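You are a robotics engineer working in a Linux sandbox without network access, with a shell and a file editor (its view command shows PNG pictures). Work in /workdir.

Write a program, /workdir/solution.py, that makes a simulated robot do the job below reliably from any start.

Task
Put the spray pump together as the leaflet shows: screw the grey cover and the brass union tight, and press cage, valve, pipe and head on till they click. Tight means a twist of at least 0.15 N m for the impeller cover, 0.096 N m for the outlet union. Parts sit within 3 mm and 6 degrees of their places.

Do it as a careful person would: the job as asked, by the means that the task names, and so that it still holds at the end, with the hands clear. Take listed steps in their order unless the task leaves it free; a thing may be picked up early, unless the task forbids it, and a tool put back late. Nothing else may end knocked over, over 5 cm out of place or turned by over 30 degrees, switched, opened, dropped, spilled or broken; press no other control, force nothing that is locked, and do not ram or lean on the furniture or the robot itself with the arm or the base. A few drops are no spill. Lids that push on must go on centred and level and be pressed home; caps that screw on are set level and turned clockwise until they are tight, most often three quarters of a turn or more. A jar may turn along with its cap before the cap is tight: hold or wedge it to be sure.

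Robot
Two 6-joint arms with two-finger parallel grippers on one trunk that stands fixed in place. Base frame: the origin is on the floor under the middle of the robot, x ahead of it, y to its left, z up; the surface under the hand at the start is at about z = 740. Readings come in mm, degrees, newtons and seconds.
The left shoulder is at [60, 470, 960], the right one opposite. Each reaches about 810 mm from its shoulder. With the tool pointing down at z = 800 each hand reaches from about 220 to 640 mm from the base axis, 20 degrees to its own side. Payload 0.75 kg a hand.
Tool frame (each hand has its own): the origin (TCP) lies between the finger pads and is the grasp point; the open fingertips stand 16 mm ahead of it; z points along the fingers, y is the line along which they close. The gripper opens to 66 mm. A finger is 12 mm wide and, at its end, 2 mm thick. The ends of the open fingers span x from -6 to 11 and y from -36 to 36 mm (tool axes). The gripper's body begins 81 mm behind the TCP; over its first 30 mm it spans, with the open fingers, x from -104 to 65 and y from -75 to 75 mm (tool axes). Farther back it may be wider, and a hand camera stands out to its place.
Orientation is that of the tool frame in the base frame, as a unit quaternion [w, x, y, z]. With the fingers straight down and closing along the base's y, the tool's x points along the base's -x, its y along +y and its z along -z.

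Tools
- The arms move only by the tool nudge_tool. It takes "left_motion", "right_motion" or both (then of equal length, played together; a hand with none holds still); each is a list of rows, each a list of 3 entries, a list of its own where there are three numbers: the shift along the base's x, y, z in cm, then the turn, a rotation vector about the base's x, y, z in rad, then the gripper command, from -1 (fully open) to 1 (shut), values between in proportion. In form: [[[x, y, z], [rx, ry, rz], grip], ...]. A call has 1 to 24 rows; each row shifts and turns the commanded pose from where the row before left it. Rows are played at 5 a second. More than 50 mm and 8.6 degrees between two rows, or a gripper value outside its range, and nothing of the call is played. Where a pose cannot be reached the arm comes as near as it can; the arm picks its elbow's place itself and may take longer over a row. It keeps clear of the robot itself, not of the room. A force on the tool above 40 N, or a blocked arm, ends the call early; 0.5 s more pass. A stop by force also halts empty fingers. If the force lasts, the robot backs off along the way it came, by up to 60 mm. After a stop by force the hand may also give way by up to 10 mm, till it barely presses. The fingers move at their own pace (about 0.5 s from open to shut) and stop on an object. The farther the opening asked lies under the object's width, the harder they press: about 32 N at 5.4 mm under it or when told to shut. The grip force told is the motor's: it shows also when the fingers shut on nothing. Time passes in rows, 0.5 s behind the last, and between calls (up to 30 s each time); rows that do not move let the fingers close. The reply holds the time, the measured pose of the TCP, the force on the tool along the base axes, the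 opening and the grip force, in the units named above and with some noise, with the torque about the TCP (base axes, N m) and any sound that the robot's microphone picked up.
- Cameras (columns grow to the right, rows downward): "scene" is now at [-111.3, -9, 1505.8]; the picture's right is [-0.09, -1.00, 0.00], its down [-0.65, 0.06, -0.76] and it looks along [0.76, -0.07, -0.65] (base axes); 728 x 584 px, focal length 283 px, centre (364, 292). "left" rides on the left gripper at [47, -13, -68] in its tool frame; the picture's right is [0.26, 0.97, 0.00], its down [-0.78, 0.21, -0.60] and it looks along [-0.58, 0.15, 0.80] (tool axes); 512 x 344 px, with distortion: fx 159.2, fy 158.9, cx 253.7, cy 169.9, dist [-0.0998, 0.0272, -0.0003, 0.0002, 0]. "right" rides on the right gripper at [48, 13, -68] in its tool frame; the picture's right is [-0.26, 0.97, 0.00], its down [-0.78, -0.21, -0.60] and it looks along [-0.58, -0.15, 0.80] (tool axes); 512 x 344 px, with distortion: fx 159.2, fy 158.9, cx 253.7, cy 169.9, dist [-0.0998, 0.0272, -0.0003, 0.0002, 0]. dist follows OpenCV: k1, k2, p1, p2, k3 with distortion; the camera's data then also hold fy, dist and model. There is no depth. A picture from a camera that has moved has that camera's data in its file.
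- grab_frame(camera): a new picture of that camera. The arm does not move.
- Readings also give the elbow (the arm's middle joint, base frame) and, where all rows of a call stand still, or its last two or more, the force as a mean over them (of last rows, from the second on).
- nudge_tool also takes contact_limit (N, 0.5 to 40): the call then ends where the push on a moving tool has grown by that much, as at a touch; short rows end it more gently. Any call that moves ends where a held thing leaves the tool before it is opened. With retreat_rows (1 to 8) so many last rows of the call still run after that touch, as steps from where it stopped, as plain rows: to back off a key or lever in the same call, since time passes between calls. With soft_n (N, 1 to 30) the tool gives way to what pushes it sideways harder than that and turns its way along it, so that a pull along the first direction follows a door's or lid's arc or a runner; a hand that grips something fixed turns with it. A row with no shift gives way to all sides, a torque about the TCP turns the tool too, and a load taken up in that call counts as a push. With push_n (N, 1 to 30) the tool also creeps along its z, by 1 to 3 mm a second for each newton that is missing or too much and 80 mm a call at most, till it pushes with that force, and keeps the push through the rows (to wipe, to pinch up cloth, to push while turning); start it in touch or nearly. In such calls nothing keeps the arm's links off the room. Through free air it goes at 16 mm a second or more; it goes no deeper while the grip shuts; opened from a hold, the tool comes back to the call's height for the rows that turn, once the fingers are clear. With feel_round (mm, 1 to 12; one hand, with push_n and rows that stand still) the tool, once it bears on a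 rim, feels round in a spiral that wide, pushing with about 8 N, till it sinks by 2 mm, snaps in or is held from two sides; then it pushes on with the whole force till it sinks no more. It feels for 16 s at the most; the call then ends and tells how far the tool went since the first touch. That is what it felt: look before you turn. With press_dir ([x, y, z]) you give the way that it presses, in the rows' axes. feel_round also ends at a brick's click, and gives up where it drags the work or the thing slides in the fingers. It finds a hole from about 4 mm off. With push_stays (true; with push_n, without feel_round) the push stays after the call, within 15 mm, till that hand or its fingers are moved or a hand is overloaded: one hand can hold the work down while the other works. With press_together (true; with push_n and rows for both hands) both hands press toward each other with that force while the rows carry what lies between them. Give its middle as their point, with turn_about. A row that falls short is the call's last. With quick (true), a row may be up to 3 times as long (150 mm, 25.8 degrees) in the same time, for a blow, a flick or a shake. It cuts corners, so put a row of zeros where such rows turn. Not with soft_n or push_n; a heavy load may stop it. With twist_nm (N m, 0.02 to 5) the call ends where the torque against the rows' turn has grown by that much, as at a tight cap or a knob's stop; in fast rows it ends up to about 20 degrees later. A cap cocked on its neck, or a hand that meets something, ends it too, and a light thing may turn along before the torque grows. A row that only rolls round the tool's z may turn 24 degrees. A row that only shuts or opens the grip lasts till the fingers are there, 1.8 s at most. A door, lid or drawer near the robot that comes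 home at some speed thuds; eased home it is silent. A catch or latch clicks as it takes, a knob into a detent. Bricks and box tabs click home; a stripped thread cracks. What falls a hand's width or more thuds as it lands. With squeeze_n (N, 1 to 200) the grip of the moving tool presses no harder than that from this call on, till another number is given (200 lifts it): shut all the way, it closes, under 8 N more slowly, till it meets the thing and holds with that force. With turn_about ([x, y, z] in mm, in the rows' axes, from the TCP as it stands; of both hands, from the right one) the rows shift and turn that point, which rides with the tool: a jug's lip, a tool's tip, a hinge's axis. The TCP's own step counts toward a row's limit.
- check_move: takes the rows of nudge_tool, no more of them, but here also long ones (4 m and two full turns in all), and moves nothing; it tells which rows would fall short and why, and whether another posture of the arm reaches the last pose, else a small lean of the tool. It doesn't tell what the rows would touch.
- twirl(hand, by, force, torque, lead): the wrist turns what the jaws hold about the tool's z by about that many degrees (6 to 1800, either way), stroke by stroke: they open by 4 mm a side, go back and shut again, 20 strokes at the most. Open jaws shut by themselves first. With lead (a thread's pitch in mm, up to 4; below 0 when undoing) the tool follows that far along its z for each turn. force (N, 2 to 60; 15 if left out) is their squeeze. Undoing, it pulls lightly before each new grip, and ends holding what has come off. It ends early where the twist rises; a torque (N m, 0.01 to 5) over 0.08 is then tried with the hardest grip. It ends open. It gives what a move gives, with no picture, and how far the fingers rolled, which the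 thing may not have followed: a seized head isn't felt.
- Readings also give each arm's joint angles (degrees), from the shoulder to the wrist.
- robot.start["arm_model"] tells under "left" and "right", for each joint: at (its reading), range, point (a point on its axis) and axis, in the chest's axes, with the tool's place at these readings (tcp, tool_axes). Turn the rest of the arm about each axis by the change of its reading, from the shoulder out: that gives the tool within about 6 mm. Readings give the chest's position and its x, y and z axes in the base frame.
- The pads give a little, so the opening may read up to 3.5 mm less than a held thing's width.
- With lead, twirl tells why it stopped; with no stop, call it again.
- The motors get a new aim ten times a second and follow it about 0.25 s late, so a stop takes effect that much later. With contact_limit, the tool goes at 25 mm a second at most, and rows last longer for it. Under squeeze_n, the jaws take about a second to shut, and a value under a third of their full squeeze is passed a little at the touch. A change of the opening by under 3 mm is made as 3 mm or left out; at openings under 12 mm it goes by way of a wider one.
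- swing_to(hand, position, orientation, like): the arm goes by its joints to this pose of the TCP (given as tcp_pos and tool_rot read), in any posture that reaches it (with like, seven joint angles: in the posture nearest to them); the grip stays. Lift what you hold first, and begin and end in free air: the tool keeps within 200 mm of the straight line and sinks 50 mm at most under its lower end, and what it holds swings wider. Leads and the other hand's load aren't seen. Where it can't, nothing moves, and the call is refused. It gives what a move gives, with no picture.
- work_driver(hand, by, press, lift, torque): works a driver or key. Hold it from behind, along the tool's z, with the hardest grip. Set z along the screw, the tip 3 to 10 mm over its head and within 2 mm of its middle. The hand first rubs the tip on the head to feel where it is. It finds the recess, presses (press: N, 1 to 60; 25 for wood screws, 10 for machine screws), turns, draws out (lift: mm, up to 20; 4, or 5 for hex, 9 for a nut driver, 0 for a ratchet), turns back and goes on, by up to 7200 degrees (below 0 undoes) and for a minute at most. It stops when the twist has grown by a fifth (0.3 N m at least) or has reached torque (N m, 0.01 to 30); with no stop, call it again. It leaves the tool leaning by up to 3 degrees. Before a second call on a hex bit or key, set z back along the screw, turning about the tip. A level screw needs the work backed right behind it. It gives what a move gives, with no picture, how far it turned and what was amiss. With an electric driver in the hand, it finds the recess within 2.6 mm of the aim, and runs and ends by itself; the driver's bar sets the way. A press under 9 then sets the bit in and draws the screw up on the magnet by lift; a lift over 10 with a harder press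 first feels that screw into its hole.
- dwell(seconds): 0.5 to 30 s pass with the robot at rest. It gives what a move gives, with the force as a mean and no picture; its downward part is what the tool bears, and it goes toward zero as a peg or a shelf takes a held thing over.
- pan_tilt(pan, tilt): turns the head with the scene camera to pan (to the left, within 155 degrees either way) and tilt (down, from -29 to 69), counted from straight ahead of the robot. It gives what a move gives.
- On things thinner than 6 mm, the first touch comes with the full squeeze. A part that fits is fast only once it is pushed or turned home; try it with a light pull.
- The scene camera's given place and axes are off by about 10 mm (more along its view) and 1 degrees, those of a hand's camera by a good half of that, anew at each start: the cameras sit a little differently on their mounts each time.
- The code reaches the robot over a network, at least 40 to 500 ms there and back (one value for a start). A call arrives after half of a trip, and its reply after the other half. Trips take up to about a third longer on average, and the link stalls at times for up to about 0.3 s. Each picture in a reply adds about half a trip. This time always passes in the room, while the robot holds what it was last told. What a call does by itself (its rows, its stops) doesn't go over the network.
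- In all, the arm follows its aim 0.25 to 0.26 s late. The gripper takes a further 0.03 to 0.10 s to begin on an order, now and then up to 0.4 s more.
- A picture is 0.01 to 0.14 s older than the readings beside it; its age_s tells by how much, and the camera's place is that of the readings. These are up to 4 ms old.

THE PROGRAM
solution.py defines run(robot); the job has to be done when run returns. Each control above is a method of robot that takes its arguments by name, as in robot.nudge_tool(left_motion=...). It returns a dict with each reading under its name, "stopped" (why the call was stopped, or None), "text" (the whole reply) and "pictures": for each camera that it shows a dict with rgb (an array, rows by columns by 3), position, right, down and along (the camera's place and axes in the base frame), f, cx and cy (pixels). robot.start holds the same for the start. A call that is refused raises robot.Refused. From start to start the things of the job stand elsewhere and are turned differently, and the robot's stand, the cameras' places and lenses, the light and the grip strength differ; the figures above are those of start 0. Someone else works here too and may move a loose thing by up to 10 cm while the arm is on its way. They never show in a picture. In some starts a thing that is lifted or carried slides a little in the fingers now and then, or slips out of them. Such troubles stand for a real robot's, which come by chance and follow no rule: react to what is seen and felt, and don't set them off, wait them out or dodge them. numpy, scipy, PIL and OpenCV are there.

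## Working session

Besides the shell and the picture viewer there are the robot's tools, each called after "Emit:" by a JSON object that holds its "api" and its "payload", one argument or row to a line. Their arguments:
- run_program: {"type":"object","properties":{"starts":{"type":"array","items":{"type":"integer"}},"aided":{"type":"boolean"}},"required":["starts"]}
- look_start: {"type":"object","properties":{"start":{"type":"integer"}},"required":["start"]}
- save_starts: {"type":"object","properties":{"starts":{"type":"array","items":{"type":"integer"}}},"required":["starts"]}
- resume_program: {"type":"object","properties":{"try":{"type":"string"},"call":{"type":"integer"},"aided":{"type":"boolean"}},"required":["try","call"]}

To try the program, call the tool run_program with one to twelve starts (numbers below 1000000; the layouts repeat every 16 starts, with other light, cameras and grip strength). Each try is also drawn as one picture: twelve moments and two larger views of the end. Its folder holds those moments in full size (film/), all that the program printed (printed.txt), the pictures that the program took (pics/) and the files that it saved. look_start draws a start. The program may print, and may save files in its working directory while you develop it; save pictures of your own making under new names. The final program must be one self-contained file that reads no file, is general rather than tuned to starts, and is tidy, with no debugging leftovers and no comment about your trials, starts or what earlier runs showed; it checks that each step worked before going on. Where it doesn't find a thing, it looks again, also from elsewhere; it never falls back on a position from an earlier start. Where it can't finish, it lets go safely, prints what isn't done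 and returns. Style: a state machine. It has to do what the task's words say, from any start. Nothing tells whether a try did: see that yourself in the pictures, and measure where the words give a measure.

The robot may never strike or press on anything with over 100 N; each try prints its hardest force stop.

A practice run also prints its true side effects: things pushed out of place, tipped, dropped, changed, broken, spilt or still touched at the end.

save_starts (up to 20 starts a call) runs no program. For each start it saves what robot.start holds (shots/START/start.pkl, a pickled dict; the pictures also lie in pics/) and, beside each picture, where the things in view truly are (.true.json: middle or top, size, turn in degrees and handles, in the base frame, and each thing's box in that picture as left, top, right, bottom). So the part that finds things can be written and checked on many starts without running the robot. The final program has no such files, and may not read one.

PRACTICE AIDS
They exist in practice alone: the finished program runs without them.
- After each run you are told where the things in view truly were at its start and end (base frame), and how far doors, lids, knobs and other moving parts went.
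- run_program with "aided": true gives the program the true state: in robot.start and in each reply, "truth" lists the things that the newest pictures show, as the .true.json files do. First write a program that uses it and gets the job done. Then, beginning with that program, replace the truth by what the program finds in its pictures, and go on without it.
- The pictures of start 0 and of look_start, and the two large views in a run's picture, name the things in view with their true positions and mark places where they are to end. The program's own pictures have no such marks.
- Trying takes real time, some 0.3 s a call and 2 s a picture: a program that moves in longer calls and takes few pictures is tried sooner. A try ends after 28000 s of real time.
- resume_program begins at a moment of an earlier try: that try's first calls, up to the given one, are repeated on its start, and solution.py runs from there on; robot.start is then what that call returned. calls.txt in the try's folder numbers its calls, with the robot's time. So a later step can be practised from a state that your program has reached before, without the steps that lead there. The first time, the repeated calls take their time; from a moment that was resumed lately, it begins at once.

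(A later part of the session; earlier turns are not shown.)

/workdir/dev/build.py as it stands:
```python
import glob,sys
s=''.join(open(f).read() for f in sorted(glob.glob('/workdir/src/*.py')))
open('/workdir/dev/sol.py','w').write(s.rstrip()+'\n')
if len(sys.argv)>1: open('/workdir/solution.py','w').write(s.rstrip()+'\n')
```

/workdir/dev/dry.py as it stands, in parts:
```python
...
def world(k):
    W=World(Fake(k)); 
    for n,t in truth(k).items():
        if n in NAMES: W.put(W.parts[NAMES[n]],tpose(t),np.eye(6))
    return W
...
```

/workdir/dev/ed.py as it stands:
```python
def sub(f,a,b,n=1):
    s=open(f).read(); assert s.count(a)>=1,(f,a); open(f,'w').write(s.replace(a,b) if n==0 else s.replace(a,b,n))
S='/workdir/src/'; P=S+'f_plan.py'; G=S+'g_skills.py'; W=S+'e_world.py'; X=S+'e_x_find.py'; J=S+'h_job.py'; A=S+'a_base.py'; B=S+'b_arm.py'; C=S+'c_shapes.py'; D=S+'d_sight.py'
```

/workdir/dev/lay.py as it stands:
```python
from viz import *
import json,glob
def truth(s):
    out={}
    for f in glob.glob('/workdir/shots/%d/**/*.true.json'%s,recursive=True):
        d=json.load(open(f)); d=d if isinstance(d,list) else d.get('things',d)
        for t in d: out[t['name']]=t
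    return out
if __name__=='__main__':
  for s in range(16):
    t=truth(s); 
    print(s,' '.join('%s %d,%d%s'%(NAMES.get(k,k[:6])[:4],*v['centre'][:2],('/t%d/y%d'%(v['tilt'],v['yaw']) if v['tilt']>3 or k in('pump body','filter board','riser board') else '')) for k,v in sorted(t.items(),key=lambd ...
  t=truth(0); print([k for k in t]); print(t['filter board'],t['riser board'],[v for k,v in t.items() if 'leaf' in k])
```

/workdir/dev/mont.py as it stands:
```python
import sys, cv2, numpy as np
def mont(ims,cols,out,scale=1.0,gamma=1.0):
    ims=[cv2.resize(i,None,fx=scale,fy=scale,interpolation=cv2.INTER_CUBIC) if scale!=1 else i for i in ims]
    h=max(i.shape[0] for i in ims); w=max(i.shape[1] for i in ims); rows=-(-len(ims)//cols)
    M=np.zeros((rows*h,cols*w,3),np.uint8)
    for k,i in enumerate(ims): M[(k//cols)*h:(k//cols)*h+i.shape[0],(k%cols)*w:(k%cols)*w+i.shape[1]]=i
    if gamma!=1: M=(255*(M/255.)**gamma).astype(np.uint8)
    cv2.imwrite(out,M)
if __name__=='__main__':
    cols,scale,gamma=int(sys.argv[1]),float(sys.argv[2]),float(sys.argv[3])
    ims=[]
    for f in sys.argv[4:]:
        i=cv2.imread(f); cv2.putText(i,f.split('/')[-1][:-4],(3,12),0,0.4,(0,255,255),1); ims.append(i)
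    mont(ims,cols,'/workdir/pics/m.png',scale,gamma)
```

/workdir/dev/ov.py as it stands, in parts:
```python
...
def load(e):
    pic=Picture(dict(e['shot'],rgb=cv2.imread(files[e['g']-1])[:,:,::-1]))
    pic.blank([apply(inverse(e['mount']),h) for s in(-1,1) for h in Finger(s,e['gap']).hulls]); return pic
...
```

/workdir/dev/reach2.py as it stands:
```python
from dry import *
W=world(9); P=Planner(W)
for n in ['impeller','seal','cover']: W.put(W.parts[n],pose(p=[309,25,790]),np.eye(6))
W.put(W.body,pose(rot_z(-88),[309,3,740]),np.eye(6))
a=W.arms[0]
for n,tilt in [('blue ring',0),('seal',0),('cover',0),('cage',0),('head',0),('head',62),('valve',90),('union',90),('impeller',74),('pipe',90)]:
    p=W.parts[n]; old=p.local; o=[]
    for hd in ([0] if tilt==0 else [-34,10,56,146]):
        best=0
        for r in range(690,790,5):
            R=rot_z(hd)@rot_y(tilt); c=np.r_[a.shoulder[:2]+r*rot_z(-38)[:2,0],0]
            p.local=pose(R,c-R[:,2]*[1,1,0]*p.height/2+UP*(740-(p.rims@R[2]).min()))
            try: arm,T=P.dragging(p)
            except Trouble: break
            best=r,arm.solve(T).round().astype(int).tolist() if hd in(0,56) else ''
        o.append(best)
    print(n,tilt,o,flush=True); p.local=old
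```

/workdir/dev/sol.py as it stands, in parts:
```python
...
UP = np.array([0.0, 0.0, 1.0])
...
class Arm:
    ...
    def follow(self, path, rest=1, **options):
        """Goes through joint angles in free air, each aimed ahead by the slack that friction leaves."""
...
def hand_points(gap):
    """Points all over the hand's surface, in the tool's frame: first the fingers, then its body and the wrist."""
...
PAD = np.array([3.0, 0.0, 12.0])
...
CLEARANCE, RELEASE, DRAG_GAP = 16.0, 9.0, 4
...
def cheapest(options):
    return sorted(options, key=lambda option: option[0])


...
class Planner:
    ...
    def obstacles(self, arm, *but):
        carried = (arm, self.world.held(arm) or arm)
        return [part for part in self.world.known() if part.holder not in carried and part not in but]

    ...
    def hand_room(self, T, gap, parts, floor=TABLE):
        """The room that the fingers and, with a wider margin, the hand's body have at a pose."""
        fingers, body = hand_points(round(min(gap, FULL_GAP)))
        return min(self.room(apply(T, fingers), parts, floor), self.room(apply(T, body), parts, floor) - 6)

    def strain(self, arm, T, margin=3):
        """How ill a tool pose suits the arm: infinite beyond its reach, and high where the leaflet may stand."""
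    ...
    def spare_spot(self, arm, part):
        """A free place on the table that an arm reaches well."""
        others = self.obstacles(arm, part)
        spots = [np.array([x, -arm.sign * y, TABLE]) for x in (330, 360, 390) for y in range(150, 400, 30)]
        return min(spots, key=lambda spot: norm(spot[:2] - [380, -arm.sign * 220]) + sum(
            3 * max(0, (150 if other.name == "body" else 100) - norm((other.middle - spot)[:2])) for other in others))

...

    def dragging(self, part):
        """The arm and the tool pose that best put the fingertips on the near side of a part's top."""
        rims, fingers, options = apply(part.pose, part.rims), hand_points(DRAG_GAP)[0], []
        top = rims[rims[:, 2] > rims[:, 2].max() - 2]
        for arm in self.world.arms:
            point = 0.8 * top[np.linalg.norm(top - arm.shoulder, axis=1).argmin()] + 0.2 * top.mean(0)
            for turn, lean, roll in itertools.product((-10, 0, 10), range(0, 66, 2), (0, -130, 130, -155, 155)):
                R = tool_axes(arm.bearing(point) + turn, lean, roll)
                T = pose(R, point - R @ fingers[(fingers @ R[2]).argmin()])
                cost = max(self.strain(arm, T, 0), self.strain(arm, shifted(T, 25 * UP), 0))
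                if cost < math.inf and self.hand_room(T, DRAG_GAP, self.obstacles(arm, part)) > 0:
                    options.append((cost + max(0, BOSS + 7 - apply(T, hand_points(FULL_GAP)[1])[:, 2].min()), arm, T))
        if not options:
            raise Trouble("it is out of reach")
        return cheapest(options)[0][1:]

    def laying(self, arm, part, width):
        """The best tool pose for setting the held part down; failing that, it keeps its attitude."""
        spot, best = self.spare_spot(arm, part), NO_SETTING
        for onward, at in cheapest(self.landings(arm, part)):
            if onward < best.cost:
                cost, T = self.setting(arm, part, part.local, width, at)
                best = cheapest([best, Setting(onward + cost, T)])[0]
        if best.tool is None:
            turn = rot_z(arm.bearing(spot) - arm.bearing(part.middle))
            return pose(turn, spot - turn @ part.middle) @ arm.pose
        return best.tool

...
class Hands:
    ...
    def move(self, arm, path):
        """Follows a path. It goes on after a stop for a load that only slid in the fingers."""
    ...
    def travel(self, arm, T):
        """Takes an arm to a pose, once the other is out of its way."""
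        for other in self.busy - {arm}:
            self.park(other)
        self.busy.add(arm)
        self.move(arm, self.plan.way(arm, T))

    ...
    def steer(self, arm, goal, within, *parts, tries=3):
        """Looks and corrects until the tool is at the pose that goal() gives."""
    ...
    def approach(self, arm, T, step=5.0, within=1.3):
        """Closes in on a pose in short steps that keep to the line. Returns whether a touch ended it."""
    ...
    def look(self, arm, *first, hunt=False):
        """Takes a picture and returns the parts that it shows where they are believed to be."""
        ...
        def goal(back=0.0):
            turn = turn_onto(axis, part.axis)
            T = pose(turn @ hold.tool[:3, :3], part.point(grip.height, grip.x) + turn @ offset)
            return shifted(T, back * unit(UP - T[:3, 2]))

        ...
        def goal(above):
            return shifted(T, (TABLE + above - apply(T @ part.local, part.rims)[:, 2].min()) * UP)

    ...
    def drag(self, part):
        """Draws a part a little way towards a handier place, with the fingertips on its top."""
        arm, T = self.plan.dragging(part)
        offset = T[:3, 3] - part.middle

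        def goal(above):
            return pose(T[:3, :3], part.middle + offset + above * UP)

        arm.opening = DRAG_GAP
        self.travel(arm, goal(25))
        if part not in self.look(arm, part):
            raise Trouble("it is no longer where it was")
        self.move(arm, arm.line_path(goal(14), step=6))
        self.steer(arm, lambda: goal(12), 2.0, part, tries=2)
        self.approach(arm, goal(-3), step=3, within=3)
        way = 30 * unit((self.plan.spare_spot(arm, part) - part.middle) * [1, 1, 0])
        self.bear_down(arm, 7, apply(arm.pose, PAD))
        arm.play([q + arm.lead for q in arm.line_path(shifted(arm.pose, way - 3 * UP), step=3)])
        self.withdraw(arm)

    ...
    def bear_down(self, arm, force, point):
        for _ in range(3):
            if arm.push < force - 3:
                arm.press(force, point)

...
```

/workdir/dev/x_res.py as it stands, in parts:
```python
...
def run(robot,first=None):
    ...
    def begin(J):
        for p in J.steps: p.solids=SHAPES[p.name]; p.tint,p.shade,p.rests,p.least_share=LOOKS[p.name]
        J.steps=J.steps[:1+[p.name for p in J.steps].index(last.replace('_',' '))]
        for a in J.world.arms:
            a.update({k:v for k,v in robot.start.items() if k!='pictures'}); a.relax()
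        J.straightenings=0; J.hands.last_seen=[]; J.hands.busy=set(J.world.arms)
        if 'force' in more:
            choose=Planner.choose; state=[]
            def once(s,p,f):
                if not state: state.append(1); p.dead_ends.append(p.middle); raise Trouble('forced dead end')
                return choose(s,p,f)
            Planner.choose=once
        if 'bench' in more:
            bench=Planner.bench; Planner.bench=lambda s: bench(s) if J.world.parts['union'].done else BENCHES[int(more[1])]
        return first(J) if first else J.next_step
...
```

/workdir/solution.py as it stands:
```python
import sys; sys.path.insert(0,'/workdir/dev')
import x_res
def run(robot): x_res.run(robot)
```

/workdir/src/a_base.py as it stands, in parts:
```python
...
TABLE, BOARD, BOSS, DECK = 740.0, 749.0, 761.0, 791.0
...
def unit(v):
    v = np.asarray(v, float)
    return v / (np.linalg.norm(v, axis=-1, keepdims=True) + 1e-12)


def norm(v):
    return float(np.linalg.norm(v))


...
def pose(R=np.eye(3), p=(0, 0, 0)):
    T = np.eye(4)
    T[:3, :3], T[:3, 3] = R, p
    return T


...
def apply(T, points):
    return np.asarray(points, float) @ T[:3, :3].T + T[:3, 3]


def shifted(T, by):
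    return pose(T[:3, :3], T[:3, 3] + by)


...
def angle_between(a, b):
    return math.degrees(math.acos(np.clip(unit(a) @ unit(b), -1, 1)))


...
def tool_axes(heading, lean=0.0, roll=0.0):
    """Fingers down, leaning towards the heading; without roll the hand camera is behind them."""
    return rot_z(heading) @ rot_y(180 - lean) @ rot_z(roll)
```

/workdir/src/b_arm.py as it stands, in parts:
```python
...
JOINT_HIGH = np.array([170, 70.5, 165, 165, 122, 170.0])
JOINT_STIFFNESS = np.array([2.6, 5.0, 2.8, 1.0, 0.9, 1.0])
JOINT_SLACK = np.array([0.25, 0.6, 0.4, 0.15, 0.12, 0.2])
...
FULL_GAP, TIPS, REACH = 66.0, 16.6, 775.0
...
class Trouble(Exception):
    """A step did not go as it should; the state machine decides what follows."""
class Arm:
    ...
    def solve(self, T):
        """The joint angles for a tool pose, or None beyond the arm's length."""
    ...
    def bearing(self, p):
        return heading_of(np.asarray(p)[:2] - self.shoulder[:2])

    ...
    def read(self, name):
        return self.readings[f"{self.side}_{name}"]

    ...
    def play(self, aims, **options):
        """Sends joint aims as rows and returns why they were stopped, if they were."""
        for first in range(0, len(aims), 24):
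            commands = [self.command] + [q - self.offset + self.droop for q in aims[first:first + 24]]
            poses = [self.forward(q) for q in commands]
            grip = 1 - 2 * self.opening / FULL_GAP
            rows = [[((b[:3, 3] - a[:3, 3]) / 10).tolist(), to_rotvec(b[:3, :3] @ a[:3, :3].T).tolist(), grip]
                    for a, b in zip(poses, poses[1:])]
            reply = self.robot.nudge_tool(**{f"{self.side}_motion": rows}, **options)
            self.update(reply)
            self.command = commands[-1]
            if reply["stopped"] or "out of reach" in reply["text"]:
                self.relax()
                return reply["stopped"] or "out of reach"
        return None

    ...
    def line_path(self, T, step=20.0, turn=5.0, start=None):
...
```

Emit:
{"api": "resume_program", "payload": {
  "try": "071_start145",
  "call": 341,
  "aided": true
}}

```text
start 145: the program ran to its end; ended at 1070 s after 264 calls; force stops 0; side effects: none; picture: runs/072_start145/film.png
truly, at the start (base frame, mm): pump body middle [547.0, -74.0, 771.0], turned -175.0 degrees; impeller middle [515.0, 83.0, 774.0], turned 177.0 degrees; seal ring middle [523.0, 199.0, 763.0], turned -94.0 degrees; coarse filter ring middle [650.0, 70.0, 753.0], turned 165.0 degrees; fine filter ring middle [634.0, 195.0, 755.0], turned 24.0 degrees; impeller cover middle [540.0, 310.0, 769.0], turned 59.0 degrees; filter cage middle [625.0, 272.0, 765.0], turned -77.0 degrees; outlet union middle [535.0, -162.0, 753.0], turned 172.0 degrees; check valve middle [510.0, -345.0, 751.0], turned -75.0 degrees; riser pipe middle [597.0, -211.0, 783.0], turned -90.0 degrees; spray head middle [562.0, -307.0, 764.0], turned -83.0 degrees; filter board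 middle [565.0, 196.0, 752.0], turned -94.0 degrees; riser board middle [559.0, -249.0, 750.0], turned -90.0 degrees
truly, at the end (base frame, mm): pump body middle [309.0, -3.0, 771.0], turned -83.0 degrees; coarse filter ring middle [661.0, 6.0, 747.0], turned 163.0 degrees; fine filter ring middle [633.0, 195.0, 755.0], turned 24.0 degrees; impeller cover middle [306.0, 18.0, 815.0], turned 23.0 degrees; filter cage middle [624.0, 272.0, 765.0], turned -78.0 degrees; outlet union middle [535.0, -162.0, 753.0], turned 172.0 degrees; check valve middle [510.0, -345.0, 751.0], turned -75.0 degrees; riser pipe middle [597.0, -211.0, 783.0], turned -90.0 degrees; spray head middle [562.0, -307.0, 764.0], turned -83.0 degrees; riser board middle [559.0, -249.0, 750.0], turned -90.0 degrees; filter board middle [564.0, 195.0, 752.0], turned -93.0 degrees
blue ring: there is no way to take it
Not done: blue ring
```

```bash
cd /workdir && grep -v "CHECK_BASE\|LOCATE\|adopt" runs/072_start145/log.txt | cut -c1-190 | head -70
```

```text
[339] ASSESS blue ring est[657.   6. 748.]/2/170 true[657.  10. 747.]/0/73
[339] FETCH blue ring t=589 cpu=2
[339] DEAD_END blue ring t=589 cpu=2
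[339] TROUBLE dead_end there is no way to take it
[339] RECOVER blue ring est[657.   6. 748.]/2/170 true[657.  10. 747.]/0/73
[346] ASSESS blue ring est[658.   6. 747.]/1/163 true[657.  10. 747.]/0/73
[346] FETCH blue ring t=603 cpu=5
[346] DEAD_END blue ring t=603 cpu=5
[365]   touch F [ 3.8 -2.8  4.3] short by [0.5 0.3 1.7]
[371] ASSESS blue ring est[660.   4. 747.]/1/116 true[658.   9. 747.]/0/73
[371] FETCH blue ring t=637 cpu=8
[371] DEAD_END blue ring t=637 cpu=8
[384]   touch F [-3.8  3.4  4.6] short by [0.6 0.1 3. ]
[392] ASSESS blue ring est[646.  18. 760.]/10/-71 true[658.   8. 747.]/0/73
[392] FETCH blue ring t=670 cpu=11
[392] DEAD_END blue ring t=670 cpu=11
[394]   jump blue ring 19.9/10 est[657.   7. 749.]/1/-166 true[658.   8. 747.]/0/73 blue 0.87/80/4.1
[409]     press 7 [-0.6 -1.   0.4] [633.9  32.6 759. ]
[411]     press 7 [ 0.8 -0.8  7.8] [633.9  33.2 758.4]
[419] ASSESS blue ring est[649.  16. 758.]/9/-73 true[659.   8. 747.]/0/73
[419] FETCH blue ring t=710 cpu=14
[419] DEAD_END blue ring t=710 cpu=14
[421]   jump blue ring 17.4/10 est[659.   6. 748.]/2/157 true[659.   8. 747.]/0/73 blue 0.92/77/3.8
[432]   touch F [ 2.2 -1.3  2.7] short by [-5.6  2.2 -5.6]
[433]     press 7 [ 3.1 -2.1  3.9] [635.9  30.9 758.3]
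[434]     press 7 [ 6.4 -4.5  6.5] [635.7  31.1 758.3]
[591] FINISH blue ring t=1065 cpu=53
```

```bash
cd /workdir/dev && sed -n '/\[434\]/,$p' ../runs/072_start145/log.txt | cut -c1-150 | head -14; python3 - <<'E'
from viz import *
import pickle
tr=pickle.load(open('/workdir/runs/072_start145/trace.pkl','rb'))
for e in tr:
    if 346<=e['n']<=368 or 400<=e['n']<=414: print(e['n'],e['who'][:18],e['p1'][:3,3].round(1),'lean%.0f'%angle_between(e['p1'][:3,2],-UP),e['q1'].round(1),'lead',(e['cmds'][0]-e['q1']).round(1),e['F'].round(0),e['stop'] or '')
E
python3 ov.py 072_start145 blue_ring 60 348 352 357 396 plain
```

```text
[434]     press 7 [ 6.4 -4.5  6.5] [635.7  31.1 758.3]
[436] LOCATE blue ring t=735 cpu=15
[458]   adopt white ring est[634. 193. 756.]/1/126 true[633. 195. 755.]/0/-66
[458]   adopt cage est[625. 270. 766.]/1/-109 true[624. 272. 765.]/0/-168
[460]   adopt head est[ 559. -331.  759.]/4/107 true[ 562. -307.  764.]/0/-173
[460]   adopt pipe est[ 596. -255.  751.]/87/-88 true[ 597. -211.  783.]/0/-180
[460]   adopt union est[ 534. -160.  755.]/107/-88 true[ 535. -162.  753.]/100/82
[470]   adopt valve est[ 513. -339.  758.]/104/-56 true[ 510. -345.  751.]/90/-165
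[491]   adopt blue ring est[655.  19. 763.]/30/-177 true[661.   6. 747.]/0/73
[504]   adopt blue ring est[655. -25. 762.]/27/64 true[661.   6. 747.]/0/73
[529]   adopt blue ring est[648. -13. 760.]/22/66 true[661.   6. 747.]/0/73
[551]   adopt blue ring est[630.   5. 758.]/16/12 true[661.   6. 747.]/0/73
[591] FINISH blue ring t=1065 cpu=53
347 follow<move [637.8  22.7 793.3] lean48 [-37.8  66.9  42.    0.5  23.8  -0.2] lead [-0.3 -0.5 -1.7 -0.2  0.3  0.2] [-6.  6.  2.] 
349 follow<move [640.7  20.6 788.4] lean49 [-37.8  68.3  40.5   0.5  23.1  -0.3] lead [ 0.3 -0.4 -1.4 -0.2  0.4  0.1] [-3.  3.  1.] 
351 inch<steer [640.3  23.9 782.2] lean48 [-37.7  68.7  40.3   1.9  23.9  -1.6] lead [ 0.2 -0.6 -1.2 -0.3  0.1  0.1] [-7.  6.  2.] 
353 inch<approach [641.6  24.2 778.3] lean48 [-37.7  69.6  39.4   2.2  24.1  -1.9] lead [ 0.2 -1.1 -0.2 -0.6 -1.   0.4] [-6.  6.  1.] 
354 inch<approach [642.1  22.3 778.3] lean48 [-37.8  69.7  39.5   1.9  23.   -2.2] lead [ 0.2 -1.  -0.3 -1.3 -0.1  1.5] [-2.  3.  2.] 
355 inch<approach [638.1  23.2 772.7] lean47 [-37.7  69.9  39.3   0.3  24.5  -0.3] lead [ 0.2 -1.2 -0.2  0.2 -0.6  0.1] [-8.  5.  2.] 
356 inch<approach [641.6  23.8 772.6] lean48 [-37.7  70.3  39.    2.   23.5  -1.5] lead [ 0.2 -1.2  0.1 -0.4 -0.9  0.4] [-6.  4.  2.] 
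357 inch<approach [640.9  22.5 773. ] lean48 [-37.7  70.2  39.2   0.9  23.2  -0.8] lead [ 0.2 -1.  -0.1 -0.  -0.4  0.1] [-3.  2.  2.] 
358 inch<approach [641.6  24.  772.2] lean48 [-37.7  70.4  39.    1.7  23.6  -1.4] lead [ 0.1 -1.   0.2 -0.3 -0.7  0.3] [-3.  3.  2.] 
359 inch<approach [640.9  22.8 771.6] lean48 [-37.7  70.3  39.5   0.8  22.7  -0.8] lead [ 0.2 -0.8 -0.4 -0.3  0.2  0.4] [ 1. -1.  3.] 
360 inch<approach [640.9  22.9 771.1] lean48 [-37.7  70.3  39.6   0.7  22.6  -0.7] lead [ 0.1 -0.7 -0.5  0.1  0.5  0.2] [ 2. -2.  2.] 
361 inch<approach [640.6  23.6 770.5] lean48 [-37.7  70.4  39.2   1.1  23.4  -0.8] lead [ 0.1 -0.7 -0.1 -0.1 -0.2  0.4] [-3.  1.  3.] 
362 inch<approach [640.9  23.1 769.9] lean48 [-37.7  70.2  40.1   1.   21.8  -0.9] lead [ 0.2 -0.3 -1.  -0.3  0.9  0.5] [ 4. -2.  4.] 
363 inch<approach [640.3  23.2 769.2] lean48 [-37.7  70.3  40.1   0.6  22.   -0.6] lead [ 0.1 -0.2 -1.   0.2  1.   0.2] [-1.  1.  6.] 
364 inch<approach [640.7  23.6 769.3] lean48 [-37.6  70.3  39.9   0.6  22.1  -0.2] lead [ 0.1 -0.1 -0.8  0.4  0.4 -0.3] [0. 0. 5.] 
365 inch<approach [640.9  23.8 769.6] lean48 [-37.6  70.2  40.3   1.   21.7  -0.6] lead [ 0.1  0.2 -1.2 -0.3  0.7 -0. ] [ 4. -3.  4.] 
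366 drag<dead_end [619.7  40.9 758.7] lean48 [-37.6  64.   55.3   0.4  13.3  -0.4] lead [ 0.  -1.6  1.   0.1 -0.1  0. ] [ 7. -6.  0.] 
367 follow<move [609.1  48.9 788.9] lean48 [-37.6  57.4  62.3   1.1  13.3  -0.9] lead [ 0.1 -2.5 -0.1 -0.7  0.3  0.5] [ 5. -4. -3.] 
368 follow<move [613.5  47.7 828.8] lean45 [-37.3  54.6  58.3  -0.3  22.6  70.3] lead [ 0.3 -0.9 -0.7 -0.5 -0.2  1. ] [-6.  4.  2.] 
400 inch<approach [641.8  27.  782.8] lean47 [-40.   70.1  36.8  21.   29.1 -27.4] lead [-0.2 -0.9 -0.4  0.2  0.1 -0.5] [ 2. -2.  1.] 
401 inch<approach [641.5  27.5 781.1] lean46 [-40.   70.2  36.9  21.2  29.1 -27.7] lead [-0.2 -0.8 -0.5  0.1 -0.  -0.5] [-0.  2.  2.] 
402 inch<approach [641.9  26.5 780.4] lean47 [-40.   70.3  37.   21.5  28.4 -28.4] lead [-0.1 -0.6 -0.6  0.1  0.4 -0.1] [ 2. -1.  1.] 
403 inch<approach [640.4  28.3 775.8] lean46 [-40.   70.5  37.2  21.5  28.8 -28.6] lead [-0.1 -0.6 -0.8  0.3  0.1  0.1] [-0.  0.  1.] 
404 inch<approach [641.4  27.5 777. ] lean47 [-40.   70.4  37.6  21.7  27.8 -28.3] lead [-0.2 -0.1 -1.2  0.7  0.  -0.6] [-1.  0.  1.] 
405 inch<approach [640.4  28.  774.6] lean47 [-40.   70.4  37.9  22.3  27.7 -28.8] lead [-0.1  0.4 -2.4 -0.6  1.   0.5] [ 2. -1.  0.] 
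406 inch<approach [640.4  27.9 773.5] lean47 [-40.   70.5  38.   22.5  27.5 -28.9] lead [-0.1  1.  -3.8 -1.1  1.9  0.9] [ 1. -2.  0.] 
407 inch<approach [639.3  28.8 770.1] lean47 [-40.   70.5  38.6  22.5  27.1 -28.9] lead [-0.1  1.8 -5.7 -1.5  3.1  1.1] [ 1. -2.  1.] 
409 press<f [633.9  32.6 759. ] lean45 [-40.   70.2  40.7  23.   26.4 -30.5] lead [-0.4  2.9 -7.2 -2.3  4.3  2.6] [-1. -1.  0.] out of reach
411 press<f [633.9  33.2 758.4] lean46 [-40.   69.9  41.8  23.5  25.2 -30.5] lead [-0.4  1.4 -1.5 -1.3  2.6  0.8] [ 1. -1.  8.] out of reach
412 drag<dead_end [614.3  49.1 758.4] lean47 [-39.9  62.8  57.2  34.6  17.1 -42.2] lead [-0.2 -0.5  1.2  0.5  0.3 -0.9] [ 7. -7.  4.] 
413 follow<move [596.7  61.9 771.1] lean44 [-40.2  57.2  64.8  34.9  17.8 -42.9] lead [-0.3 -2.3 -0.3 -0.6 -0.2  0.8] [ 5. -4. -4.] 
414 follow<move [615.9  48.6 830.3] lean45 [-37.2  54.7  57.8  -0.3  22.7  71. ] lead [ 0.3 -0.8  0.4 -0.3 -0.8  0.1] [ 0. -1.  2.] 
```

View /workdir/pics/m.png

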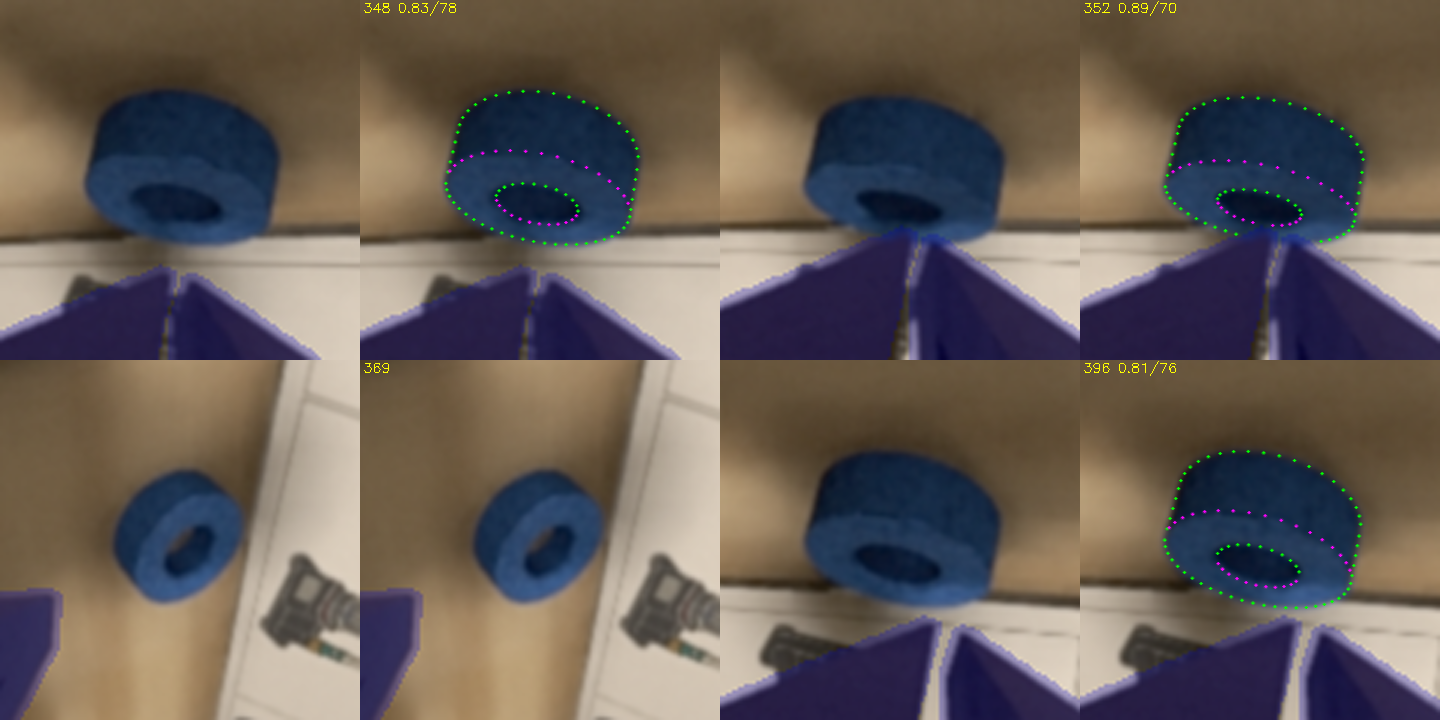

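```bash
cd /workdir/dev && python3 - <<'E'
from ed import *
sub(B,'''JOINT_STIFFNESS =''','''JOINT_STOPS = np.array([175, 69.9, 178, 175, 126, 175.0])
JOINT_STIFFNESS =''')
sub(B,"commands = [self.command] + [q - self.offset + self.droop for q in aims[first:first + 24]]","commands = [self.command] + [np.minimum(q - self.offset + self.droop, JOINT_STOPS) for q in aims[first:first + 24]]")
s=open(P).read(); a=s.index("    def dragging("); b=s.index("    def laying(")
s=s[:a]+'''    def dragging(self, part):
        """The arm and the tool pose that put the fingertips just over a part's top, as near its middle as they reach."""
        rims, fingers, options = apply(part.pose, part.rims), hand_points(DRAG_GAP)[0], []
        top = rims[rims[:, 2] > rims[:, 2].max() - 2]
        for arm, share in itertools.product(self.world.arms, (0.1, 0.5, 0.7)):
            point = share * top[np.linalg.norm(top - arm.shoulder, axis=1).argmin()] + (1 - share) * top.mean(0) + 6 * UP
            for turn, lean, roll in itertools.product((-10, 0, 10), range(0, 66, 2), (0, -130, 130, -155, 155)):
                R = tool_axes(arm.bearing(point) + turn, lean, roll)
                T = pose(R, point - R @ fingers[(fingers @ R[2]).argmin()])
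                cost = max(self.strain(arm, T, 0), self.strain(arm, shifted(T, 20 * UP), 0)) / 3 + 10 * share
                if cost < math.inf and self.hand_room(T, DRAG_GAP, self.obstacles(arm, part)) > 5:
                    cost += 3 * max(0, arm.solve(T)[1] - arm.offset[1] - 67)
                    options.append((cost + max(0, BOSS + 13 - apply(T, hand_points(FULL_GAP)[1])[:, 2].min()), arm, T))
        if not options:
            raise Trouble("it is out of reach")
        return cheapest(options)[0][1:]

'''+s[b:]
open(P,'w').write(s)
sub(G,'''        self.travel(arm, goal(25))
        if part not in self.look(arm, part):
            raise Trouble("it is no longer where it was")
        self.move(arm, arm.line_path(goal(14), step=6))
        self.steer(arm, lambda: goal(12), 2.0, part, tries=2)
        self.approach(arm, goal(-3), step=3, within=3)
        way = 30 * unit((self.plan.spare_spot(arm, part) - part.middle) * [1, 1, 0])
        self.bear_down(arm, 7, apply(arm.pose, PAD))
''','''        self.travel(arm, goal(20))
        if part not in self.look(arm, part):
            raise Trouble("it is no longer where it was")
        self.move(arm, arm.line_path(goal(8), step=6))
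        self.steer(arm, lambda: goal(0), 1.5, part)
        way = 35 * unit((self.plan.spare_spot(arm, part) - part.middle) * [1, 1, 0])
        self.bear_down(arm, 9, apply(arm.pose, PAD))
''')
E
python3 build.py && python3 reach2.py
```

```text
blue ring 0 [(785, [37, 70, 43, -2, 11, 2])]
seal 0 [(760, [-38, 70, 42, -1, 18, 1])]
cover 0 [(785, [37, 70, 40, -2, 10, 2])]
cage 0 [(785, [37, 67, 46, -2, 11, 2])]
head 0 [(785, [37, 69, 43, -2, 12, 2])]
head 62 [(785, ''), (775, ''), (770, [38, 70, 40, -2, 9, 2]), (785, '')]
valve 90 [(780, ''), (785, ''), (785, [37, 70, 41, -1, 15, 1]), (765, '')]
union 90 [(775, ''), (780, ''), (780, [37, 70, 42, -2, 10, 2]), (775, '')]
impeller 74 [(775, ''), (780, ''), (780, [34, 70, 45, 83, 12, -88]), (780, '')]
pipe 90 [(785, ''), (785, ''), (785, [36, 69, 42, -1, 19, 1]), (770, '')]
```

Emit:
{"api": "resume_program", "payload": {
  "try": "071_start145",
  "call": 341,
  "aided": true
}}

```text
start 145: the program ran to its end; ended at 1098 s after 258 calls; force stops 0; side effects: none; picture: runs/073_start145/film.png
truly, at the start (base frame, mm): pump body middle [547.0, -74.0, 771.0], turned -175.0 degrees; impeller middle [515.0, 83.0, 774.0], turned 177.0 degrees; seal ring middle [523.0, 199.0, 763.0], turned -94.0 degrees; coarse filter ring middle [650.0, 70.0, 753.0], turned 165.0 degrees; fine filter ring middle [634.0, 195.0, 755.0], turned 24.0 degrees; impeller cover middle [540.0, 310.0, 769.0], turned 59.0 degrees; filter cage middle [625.0, 272.0, 765.0], turned -77.0 degrees; outlet union middle [535.0, -162.0, 753.0], turned 172.0 degrees; check valve middle [510.0, -345.0, 751.0], turned -75.0 degrees; riser pipe middle [597.0, -211.0, 783.0], turned -90.0 degrees; spray head middle [562.0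, -307.0, 764.0], turned -83.0 degrees; filter board middle [565.0, 196.0, 752.0], turned -94.0 degrees; riser board middle [559.0, -249.0, 750.0], turned -90.0 degrees
truly, at the end (base frame, mm): pump body middle [309.0, -3.0, 771.0], turned -83.0 degrees; coarse filter ring middle [660.0, 7.0, 747.0], turned 162.0 degrees; fine filter ring middle [634.0, 195.0, 755.0], turned 24.0 degrees; impeller cover middle [306.0, 18.0, 815.0], turned 23.0 degrees; filter cage middle [624.0, 272.0, 765.0], turned -77.0 degrees; outlet union middle [535.0, -162.0, 753.0], turned 172.0 degrees; check valve middle [510.0, -345.0, 751.0], turned -75.0 degrees; riser pipe middle [597.0, -211.0, 783.0], turned -90.0 degrees; spray head middle [562.0, -307.0, 764.0], turned -83.0 degrees; riser board middle [559.0, -249.0, 750.0], turned -90.0 degrees; filter board middle [564.0, 195.0, 752.0], turned -93.0 degrees
blue ring: there is no way to take it
Not done: blue ring
```

```bash
cd /workdir/dev && grep -v "CHECK_BASE\|LOCATE\|adopt\|FETCH" ../runs/073_start145/log.txt | cut -c1-150 | head -30; cat > tr.py <<'E'
from viz import *
import pickle,sys
tr=pickle.load(open('/workdir/runs/%s/trace.pkl'%sys.argv[1],'rb')); a,b=int(sys.argv[2]),int(sys.argv[3])
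for e in tr:
    if a<=e['n']<=b: print(e['n'],e['who'][:14],'tip',apply(e['p1'],[3,0,16.8]).round(1),'lean%.0f'%angle_between(e['p1'][:3,2],-UP),e['q1'].round(1),'lead',(e['cmds'][0]-e['q1']).round(1),e['F'].round(0),e['stop'] or '')
E
python3 tr.py 073_start145 346 366
```

```text
[339] ASSESS blue ring est[657.   6. 748.]/2/159 true[657.  10. 747.]/0/73
[339] DEAD_END blue ring t=588 cpu=2
[339] TROUBLE dead_end there is no way to take it
[339] RECOVER blue ring est[657.   6. 748.]/2/159 true[657.  10. 747.]/0/73
[346] ASSESS blue ring est[659.   5. 747.]/1/145 true[657.  10. 747.]/0/73
[346] DEAD_END blue ring t=602 cpu=4
[356]     press 9 [-0.6 -0.2  6.3] [639.9  23.3 769.2]
[362] ASSESS blue ring est[661.   5. 746.]/0/-164 true[658.   9. 747.]/0/73
[362] DEAD_END blue ring t=626 cpu=6
[370]     press 9 [ 2.9 -0.8  2.9] [635.4  24.9 768.6]
[371]     press 9 [ 0.7 -0.9  6.5] [631.   28.6 758.5]
[379] ASSESS blue ring est[658.   7. 748.]/1/164 true[659.   9. 747.]/0/72
[379] DEAD_END blue ring t=653 cpu=10
[389]     press 9 [-0.1 -0.1  3.6] [636.2  28.2 764.2]
[390]     press 9 [ 8.9 -6.2  3.9] [633.5  29.6 758.9]
[391]     press 9 [-1.8  1.5  3.9] [633.   29.8 758.9]
[399] ASSESS blue ring est[655.  19. 759.]/10/-44 true[660.   7. 747.]/0/72
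[399] DEAD_END blue ring t=686 cpu=12
[418]     press 9 [ 3.4 -1.6  0.5] [643.2  26.6 780.4]
[419]     press 9 [ 2.9 -2.1  0.2] [641.1  33.4 772.4]
[420]     press 9 [ 0.5 -1.1  0.9] [637.3  38.7 764.8]
[585] FINISH blue ring t=1093 cpu=58
347 follow<move tip [649.9  17.3 781.2] lean50 [-37.5  66.6  43.4  -0.   21.   -0.1] lead [-0.5 -0.3 -1.7  1.   0.  -1. ] [-6.  5.  1.] 
349 follow<move tip [651.1  15.2 770.5] lean50 [-37.6  68.4  42.    0.4  20.   -0.1] lead [-0.4 -0.6 -1.2  0.6 -0.2 -0.6] [-7.  6.  2.] 
351 inch<steer tip [652.2  15.5 768.3] lean50 [-37.7  68.8  41.8   2.1  19.6  -1.7] lead [-0.3 -0.4 -1.  -0.5 -0.4  0.4] [-5.  5.  2.] 
352 inch<steer tip [648.8  15.4 760.3] lean50 [-37.7  69.3  41.9   0.7  19.7  -0.9] lead [-0.2 -0.6 -1.1  0.2 -0.2  0. ] [-6.  6.  2.] 
353 inch<steer tip [651.   16.3 761.3] lean50 [-37.8  69.4  41.7   2.5  19.5  -2.1] lead [-0.2 -0.7 -0.9 -0.3 -0.5  0.3] [-6.  4.  1.] 
356 press<f tip [648.4  16.8 756. ] lean49 [-37.7  69.7  41.7   1.3  20.   -0.7] lead [-0.3  0.4  1.   0.9  1.4 -1.1] [-1. -0.  6.] out of reach
357 drag<dead_end tip [619.8  39.6 745.2] lean49 [-37.7  61.8  60.5   2.6   9.5  -2. ] lead [-0.  -0.8  0.3 -1.1  0.3  0.9] [ 7. -6.  2.] 
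358 follow<move tip [601.9  52.9 757.7] lean46 [-37.7  56.3  67.6   1.6  10.8  -1.5] lead [-0.1 -2.4  0.3 -0.2 -0.9  0.5] [ 5. -4. -2.] 
359 follow<move tip [623.9  45.9 817.8] lean45 [-37.2  54.   59.4  -0.   21.9  70.5] lead [ 0.4 -0.  -0.7 -0.4 -0.4  0.5] [-0.  0.  2.] 
361 follow<move tip [613.5  54.8 788. ] lean44 [-36.7  54.7  63.   -2.3  19.    2.9] lead [ 0.3 -0.7  0.2  0.2 -0.6 -0.3] [-0.  0.  2.] 
363 follow<move tip [653.4  17.5 772.5] lean49 [-37.4  68.7  40.6   0.1  21.9   0.5] lead [-0.5 -1.  -0.1  0.8 -0.8 -1.2] [-2.  3.  1.] 
365 follow<move tip [651.5  19.3 765.1] lean49 [-37.4  68.8  41.9   0.9  20.5  -1.1] lead [-0.5 -2.6  0.6  0.3 -1.  -0.5] [ 7. -5. -2.] 
```

```bash
cd /workdir/dev && python3 - <<'E'
from ed import *
sub(P,"(0.1, 0.5, 0.7)","(0.1, 0.45, 0.6)")
sub(P,"top.mean(0) + 6 * UP","top.mean(0) + 4 * UP")
sub(P,"self.obstacles(arm, part)) > 5:","self.obstacles(arm, part)) > 0:")
sub(P,"max(0, BOSS + 13 - apply(T, hand_points(FULL_GAP)[1])[:, 2].min()), arm, T))","max(0, BOSS + 7 - apply(T, hand_points(FULL_GAP)[1])[:, 2].min()) / 4, arm, T))")
E
python3 build.py; python3 - <<'E'
from ed import *
sub('/workdir/dev/x_res.py',"        if 'force' in more:","        if 'short' in more: import sol; sol.MOST_ROUNDS=6\n        if 'force' in more:")
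E
printf '071_start145 329 blue_ring short\n' > res.txt
```

```text
(no output)
```

Emit:
{"api": "resume_program", "payload": {
  "try": "071_start145",
  "call": 341,
  "aided": true
}}

```text
start 145: the program ran to its end; ended at 635 s after 45 calls; force stops 0; side effects: pu coarse is still touched; picture: runs/074_start145/film.png
truly, at the start (base frame, mm): pump body middle [547.0, -74.0, 771.0], turned -175.0 degrees; impeller middle [515.0, 83.0, 774.0], turned 177.0 degrees; seal ring middle [523.0, 199.0, 763.0], turned -94.0 degrees; coarse filter ring middle [650.0, 70.0, 753.0], turned 165.0 degrees; fine filter ring middle [634.0, 195.0, 755.0], turned 24.0 degrees; impeller cover middle [540.0, 310.0, 769.0], turned 59.0 degrees; filter cage middle [625.0, 272.0, 765.0], turned -77.0 degrees; outlet union middle [535.0, -162.0, 753.0], turned 172.0 degrees; check valve middle [510.0, -345.0, 751.0], turned -75.0 degrees; riser pipe middle [597.0, -211.0, 783.0], turned -90.0 degrees; spray head middle [562.0, -307.0, 764.0], turned -83.0 degrees; filter board middle [565.0, 196.0, 752.0], turned -94.0 degrees; riser board middle [559.0, -249.0, 750.0], turned -90.0 degrees
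truly, at the end (base frame, mm): pump body middle [309.0, -3.0, 771.0], turned -83.0 degrees; coarse filter ring middle [657.0, 10.0, 745.0], turned 164.0 degrees; impeller cover middle [306.0, 18.0, 815.0], turned 23.0 degrees; filter cage middle [625.0, 271.0, 765.0], turned -77.0 degrees; outlet union middle [535.0, -162.0, 753.0], turned 172.0 degrees; check valve middle [510.0, -345.0, 751.0], turned -75.0 degrees; riser pipe middle [597.0, -211.0, 783.0], turned -90.0 degrees; spray head middle [562.0, -307.0, 764.0], turned -83.0 degrees; pump leaflet middle [788.0, -72.0, 873.0], turned -90.0 degrees; filter board middle [565.0, 195.0, 752.0], turned -93.0 degrees; riser board middle [559.0, -249.0, 750.0], turned -90.0 degrees
blue ring: there is no way to take it
blue ring: a pose is out of reach
blue ring: a pose is out of reach
blue ring: row 1 steps farther than a row can; nothing moved
blue ring: row 1 steps farther than a row can; nothing moved
blue ring: row 1 steps farther than a row can; nothing moved
blue ring: row 1 steps farther than a row can; nothing moved
blue ring: row 1 steps farther than a row can; nothing moved
Not done: blue ring
```

```bash
cd /workdir/dev && grep -v "CHECK_BASE\|LOCATE\|adopt\|FETCH" ../runs/074_start145/log.txt | cut -c1-150 | head -30; python3 tr.py 074_start145 346 362
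```

```text
[339] ASSESS blue ring est[657.   6. 748.]/2/162 true[657.  10. 747.]/0/73
[339] DEAD_END blue ring t=589 cpu=2
[339] TROUBLE dead_end there is no way to take it
[339] RECOVER blue ring est[657.   6. 748.]/2/162 true[657.  10. 747.]/0/73
[346] ASSESS blue ring est[658.   5. 747.]/1/174 true[657.  10. 747.]/0/73
[346] DEAD_END blue ring t=603 cpu=4
[354]     press 9 [ 1.  -0.1 10.8] [640.7  23.6 767.3]
[354] TROUBLE dead_end a pose is out of reach
[354] RECOVER blue ring est[658.   6. 748.]/1/168 true[657.  10. 745.]/0/73
[361] ASSESS blue ring est[659.   5. 747.]/1/144 true[657.  10. 747.]/0/74
[361] DEAD_END blue ring t=625 cpu=7
[369]     press 9 [ 4.1 -3.6 10.5] [640.9  27.3 767.4]
[369] TROUBLE dead_end a pose is out of reach
[369] RECOVER blue ring est[657.   6. 748.]/1/168 true[657.  10. 745.]/0/74
[370] TROUBLE recover row 1 steps farther than a row can; nothing moved
[370] RECOVER blue ring est[657.   6. 748.]/1/168 true[657.  10. 745.]/0/74
[371] TROUBLE recover row 1 steps farther than a row can; nothing moved
[371] RECOVER blue ring est[657.   6. 748.]/1/168 true[657.  10. 745.]/0/74
[372] TROUBLE recover row 1 steps farther than a row can; nothing moved
[372] RECOVER blue ring est[657.   6. 748.]/1/168 true[657.  10. 745.]/0/74
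[373] TROUBLE recover row 1 steps farther than a row can; nothing moved
[373] FINISH blue ring t=634 cpu=8
[374] TROUBLE finish row 1 steps farther than a row can; nothing moved
347 follow<move tip [651.2  14.5 781.7] lean56 [-37.5  65.3  49.6  -2.1   9.8   2. ] lead [-0.5 -0.7 -0.9  1.6 -0.7 -1.5] [-6.  4.  2.] 
349 follow<move tip [651.5  13.9 770.2] lean56 [-37.7  66.9  49.    1.2   8.5  -1.1] lead [-0.3 -0.7 -0.9 -1.2 -0.6  1.1] [-4.  5.  2.] 
351 inch<steer tip [652.4  12.8 767. ] lean57 [-37.7  67.6  48.6   0.3   7.6  -0.4] lead [-0.3 -0.6 -0.5  1.4 -0.8 -1.2] [-3.  2.  2.] 
352 inch<steer tip [651.9  15.  759.8] lean56 [-37.8  68.2  48.6   4.4   7.5  -4.4] lead [-0.2 -0.9 -0.5 -0.9 -0.1  1.3] [-2.  2.  2.] 
354 press<f tip [650.3  16.3 755.2] lean55 [-37.7  68.4  48.2   3.2   8.7  -2.6] lead [-0.3  0.   1.2  0.3  0.4 -0.5] [ 1. -0. 11.] 
355 follow<move tip [638.3  24.4 786.4] lean55 [-37.8  60.8  57.6   3.9   7.1  -3.6] lead [-0.3 -2.7  0.3 -0.9 -0.3  0.9] [ 6. -4. -3.] 
356 follow<move tip [306.8  17.2 891.4] lean1 [-61.2  36.   65.7   0.5  78.5   0.6] lead [-0.4 -1.9  0.1 -0.1 -0.3  0.2] [ 3. -6.  0.] 
358 follow<move tip [625.6  47.  812.4] lean46 [-36.9  54.6  59.5  -0.7  20.9  71. ] lead [-0.  -0.1 -1.7  0.3  0.5 -0. ] [-2.  1.  2.] 
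360 follow<move tip [613.   52.2 789.3] lean44 [-36.9  54.8  62.7  -1.7  19.1   2.3] lead [ 0.3 -2.2 -0.6 -0.2  0.1 -0.3] [ 7. -4. -2.] 
362 follow<move tip [649.4  13.  782.5] lean56 [-37.9  65.1  49.9  -0.5  10.    0.7] lead [-0.3 -0.1 -2.2 -0.1 -0.1 -0.1] [-5.  5.  2.] 
```

```bash
cd /workdir/dev && python3 tr.py 074_start145 363 380; python3 - <<'E'
from viz import *
import pickle
from dry import world
tr=pickle.load(open('/workdir/runs/074_start145/trace.pkl','rb')); e=tr[-1]
log=pickle.load(open('/workdir/runs/074_start145/log.pkl','rb'))
W=world(1); a=W.arms[0]; print(e['droop'])
q=a.solve(e['p1']); a.offset=q-e['q1']; a.q_read=e['q1']; print(a.offset,q)
try:
    for p in a.line_path(shifted(a.pose,40*unit(1.5*UP-a.pose[:3,2])),step=6): print(p.round(1))
except Trouble as t: print(t)
E
```

```text
364 follow<move tip [651.3  11.3 770.4] lean56 [-37.9  67.2  48.4   0.2   8.6  -0.1] lead [ 0.2 -0.5 -1.3 -1.5 -0.1  1.4] [-5.  5.  3.] 
366 inch<steer tip [651.3  11.7 764.1] lean56 [-37.8  68.   47.8  -1.9   8.7   1.8] lead [ 0.3 -0.7 -0.7  0.5 -0.3 -0.4] [-5.  3.  2.] 
367 inch<steer tip [651.3  14.8 761.6] lean55 [-37.7  68.   47.9   0.8   9.3  -0.4] lead [ 0.4 -0.7 -0.9 -1.9  0.1  1.8] [-2.  3.  1.] 
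369 press<f tip [650.3  20.1 755.2] lean54 [-37.4  68.   48.7   0.1   9.6   0.6] lead [ 0.4  0.6 -0.1 -1.2  1.7  0.8] [ 4. -4. 10.] 
[-0.3 -1.1 -1.8 -1.4  0.   1.2]
[ 0.1 -0.4  0.5 -1.2 -0.6  1.3] [-37.3  67.6  49.2  -1.1   9.    1.9]
[-37.3  66.3  50.7  -1.1   8.7   1.9]
[-37.3  65.1  52.2  -1.2   8.4   1.9]
[-37.3  63.8  53.6  -1.2   8.2   2. ]
[-37.3  62.7  55.   -1.2   8.1   2. ]
[-37.3  61.5  56.3  -1.2   7.9   2. ]
[-37.3  60.4  57.5  -1.3   7.8   2. ]
[-37.3  59.3  58.7  -1.3   7.8   2.1]
```

```bash
cd /workdir && tail -9 runs/074_start145/calls.txt | cut -c1-420; tail -5 runs/074_start145/printed.txt
```

```text
373 625.5 s grab_frame
374 628.0 s nudge_tool
375 628.0 s grab_frame
376 629.6 s nudge_tool
377 629.7 s grab_frame
378 631.7 s nudge_tool
379 632.8 s nudge_tool
380 632.9 s grab_frame
381 634.5 s nudge_tool
blue ring: row 1 steps farther than a row can; nothing moved
blue ring: row 1 steps farther than a row can; nothing moved
blue ring: row 1 steps farther than a row can; nothing moved
blue ring: row 1 steps farther than a row can; nothing moved
Not done: blue ring
```

```bash
cd /workdir/dev && python3 - <<'E'
from viz import *
import pickle
from dry import world
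tr=pickle.load(open('/workdir/runs/074_start145/trace.pkl','rb')); e=tr[-1]
for x in tr[-3:]: print(x['side'],x['n'],x['c0'].round(1),x['cmds'][0].round(1),x['q1'].round(1),x['droop'].round(1))
W=world(1); a=W.arms[0]
q=a.solve(e['p1']); a.offset=q-e['q1']; a.q_read=e['q1']; a.command=e['cmds'][0]; a.droop=e['droop']
class R:
    def nudge_tool(s,**k): print(np.array([r[0]+r[1] for r in k['left_motion']]).round(3)); raise SystemExit
a.robot=R(); print(a.lead)
a.follow(a.line_path(shifted(a.pose,40*unit(1.5*UP-a.pose[:3,2])),step=6))
E
grep -n "def relax" -A9 sol.py | head -12; sed -n '/\[369\]/,$p' ../runs/074_start145/log.txt | head
```

```text
left 366 [-37.6  66.7  47.1  -1.3   8.5   1.3] [-37.4  67.3  47.1  -1.4   8.4   1.4] [-37.8  68.   47.8  -1.9   8.7   1.8] [-0.3 -1.1 -1.8 -1.4  0.   1.2]
left 367 [-37.4  67.3  47.1  -1.4   8.4   1.4] [-37.3  67.3  47.1  -1.1   9.4   1.4] [-37.7  68.   47.9   0.8   9.3  -0.4] [-0.3 -1.1 -1.8 -1.4  0.   1.2]
left 369 [-37.3  67.3  47.1  -1.1   9.4   1.4] [-37.   68.6  48.6  -1.1  11.3   1.4] [-37.4  68.   48.7   0.1   9.6   0.6] [-0.3 -1.1 -1.8 -1.4  0.   1.2]
[ 0.6  1.8  1.7  0.2  1.7 -0.3]
[[ 1.2 -0.9  5.  -0.1 -0.1  0. ]
 [-0.2  0.1  0.5 -0.   0.  -0. ]
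 [-0.2  0.1  0.5 -0.   0.  -0. ]
 [-0.2  0.1  0.5 -0.   0.  -0. ]
 [-0.2  0.1  0.5  0.  -0.  -0. ]
 [-0.2  0.1  0.5  0.  -0.   0. ]
 [-0.2  0.1  0.5  0.  -0.   0. ]
 [ 0.   0.   0.   0.   0.   0. ]]
248:    def relax(self):
249-        """Makes the measured pose the commanded one, so that the command is known again."""
250-        self.command, self.droop = self.q_read, np.zeros(6)
251-        T = self.forward(self.command)
252-        x, y, z, w = Rotation.from_matrix(T[:3, :3]).as_quat()
253-        self.update(self.robot.swing_to(hand=self.side, position=T[:3, 3].tolist(), orientation=[w, x, y, z],
254-                                      like=self.read("joint angles")))
255-
256-    def follow(self, path, rest=1, **options):
257-        """Goes through joint angles in free air, each aimed ahead by the slack that friction leaves."""
[369]     press 9 [ 4.1 -3.6 10.5] [640.9  27.3 767.4]
[369] TROUBLE dead_end a pose is out of reach
[369] RECOVER blue ring est[657.   6. 748.]/1/168 true[657.  10. 745.]/0/74
[370] TROUBLE recover row 1 steps farther than a row can; nothing moved
[370] RECOVER blue ring est[657.   6. 748.]/1/168 true[657.  10. 745.]/0/74
[371] TROUBLE recover row 1 steps farther than a row can; nothing moved
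[371] RECOVER blue ring est[657.   6. 748.]/1/168 true[657.  10. 745.]/0/74
[372] TROUBLE recover row 1 steps farther than a row can; nothing moved
[372] RECOVER blue ring est[657.   6. 748.]/1/168 true[657.  10. 745.]/0/74
[373] TROUBLE recover row 1 steps farther than a row can; nothing moved
```

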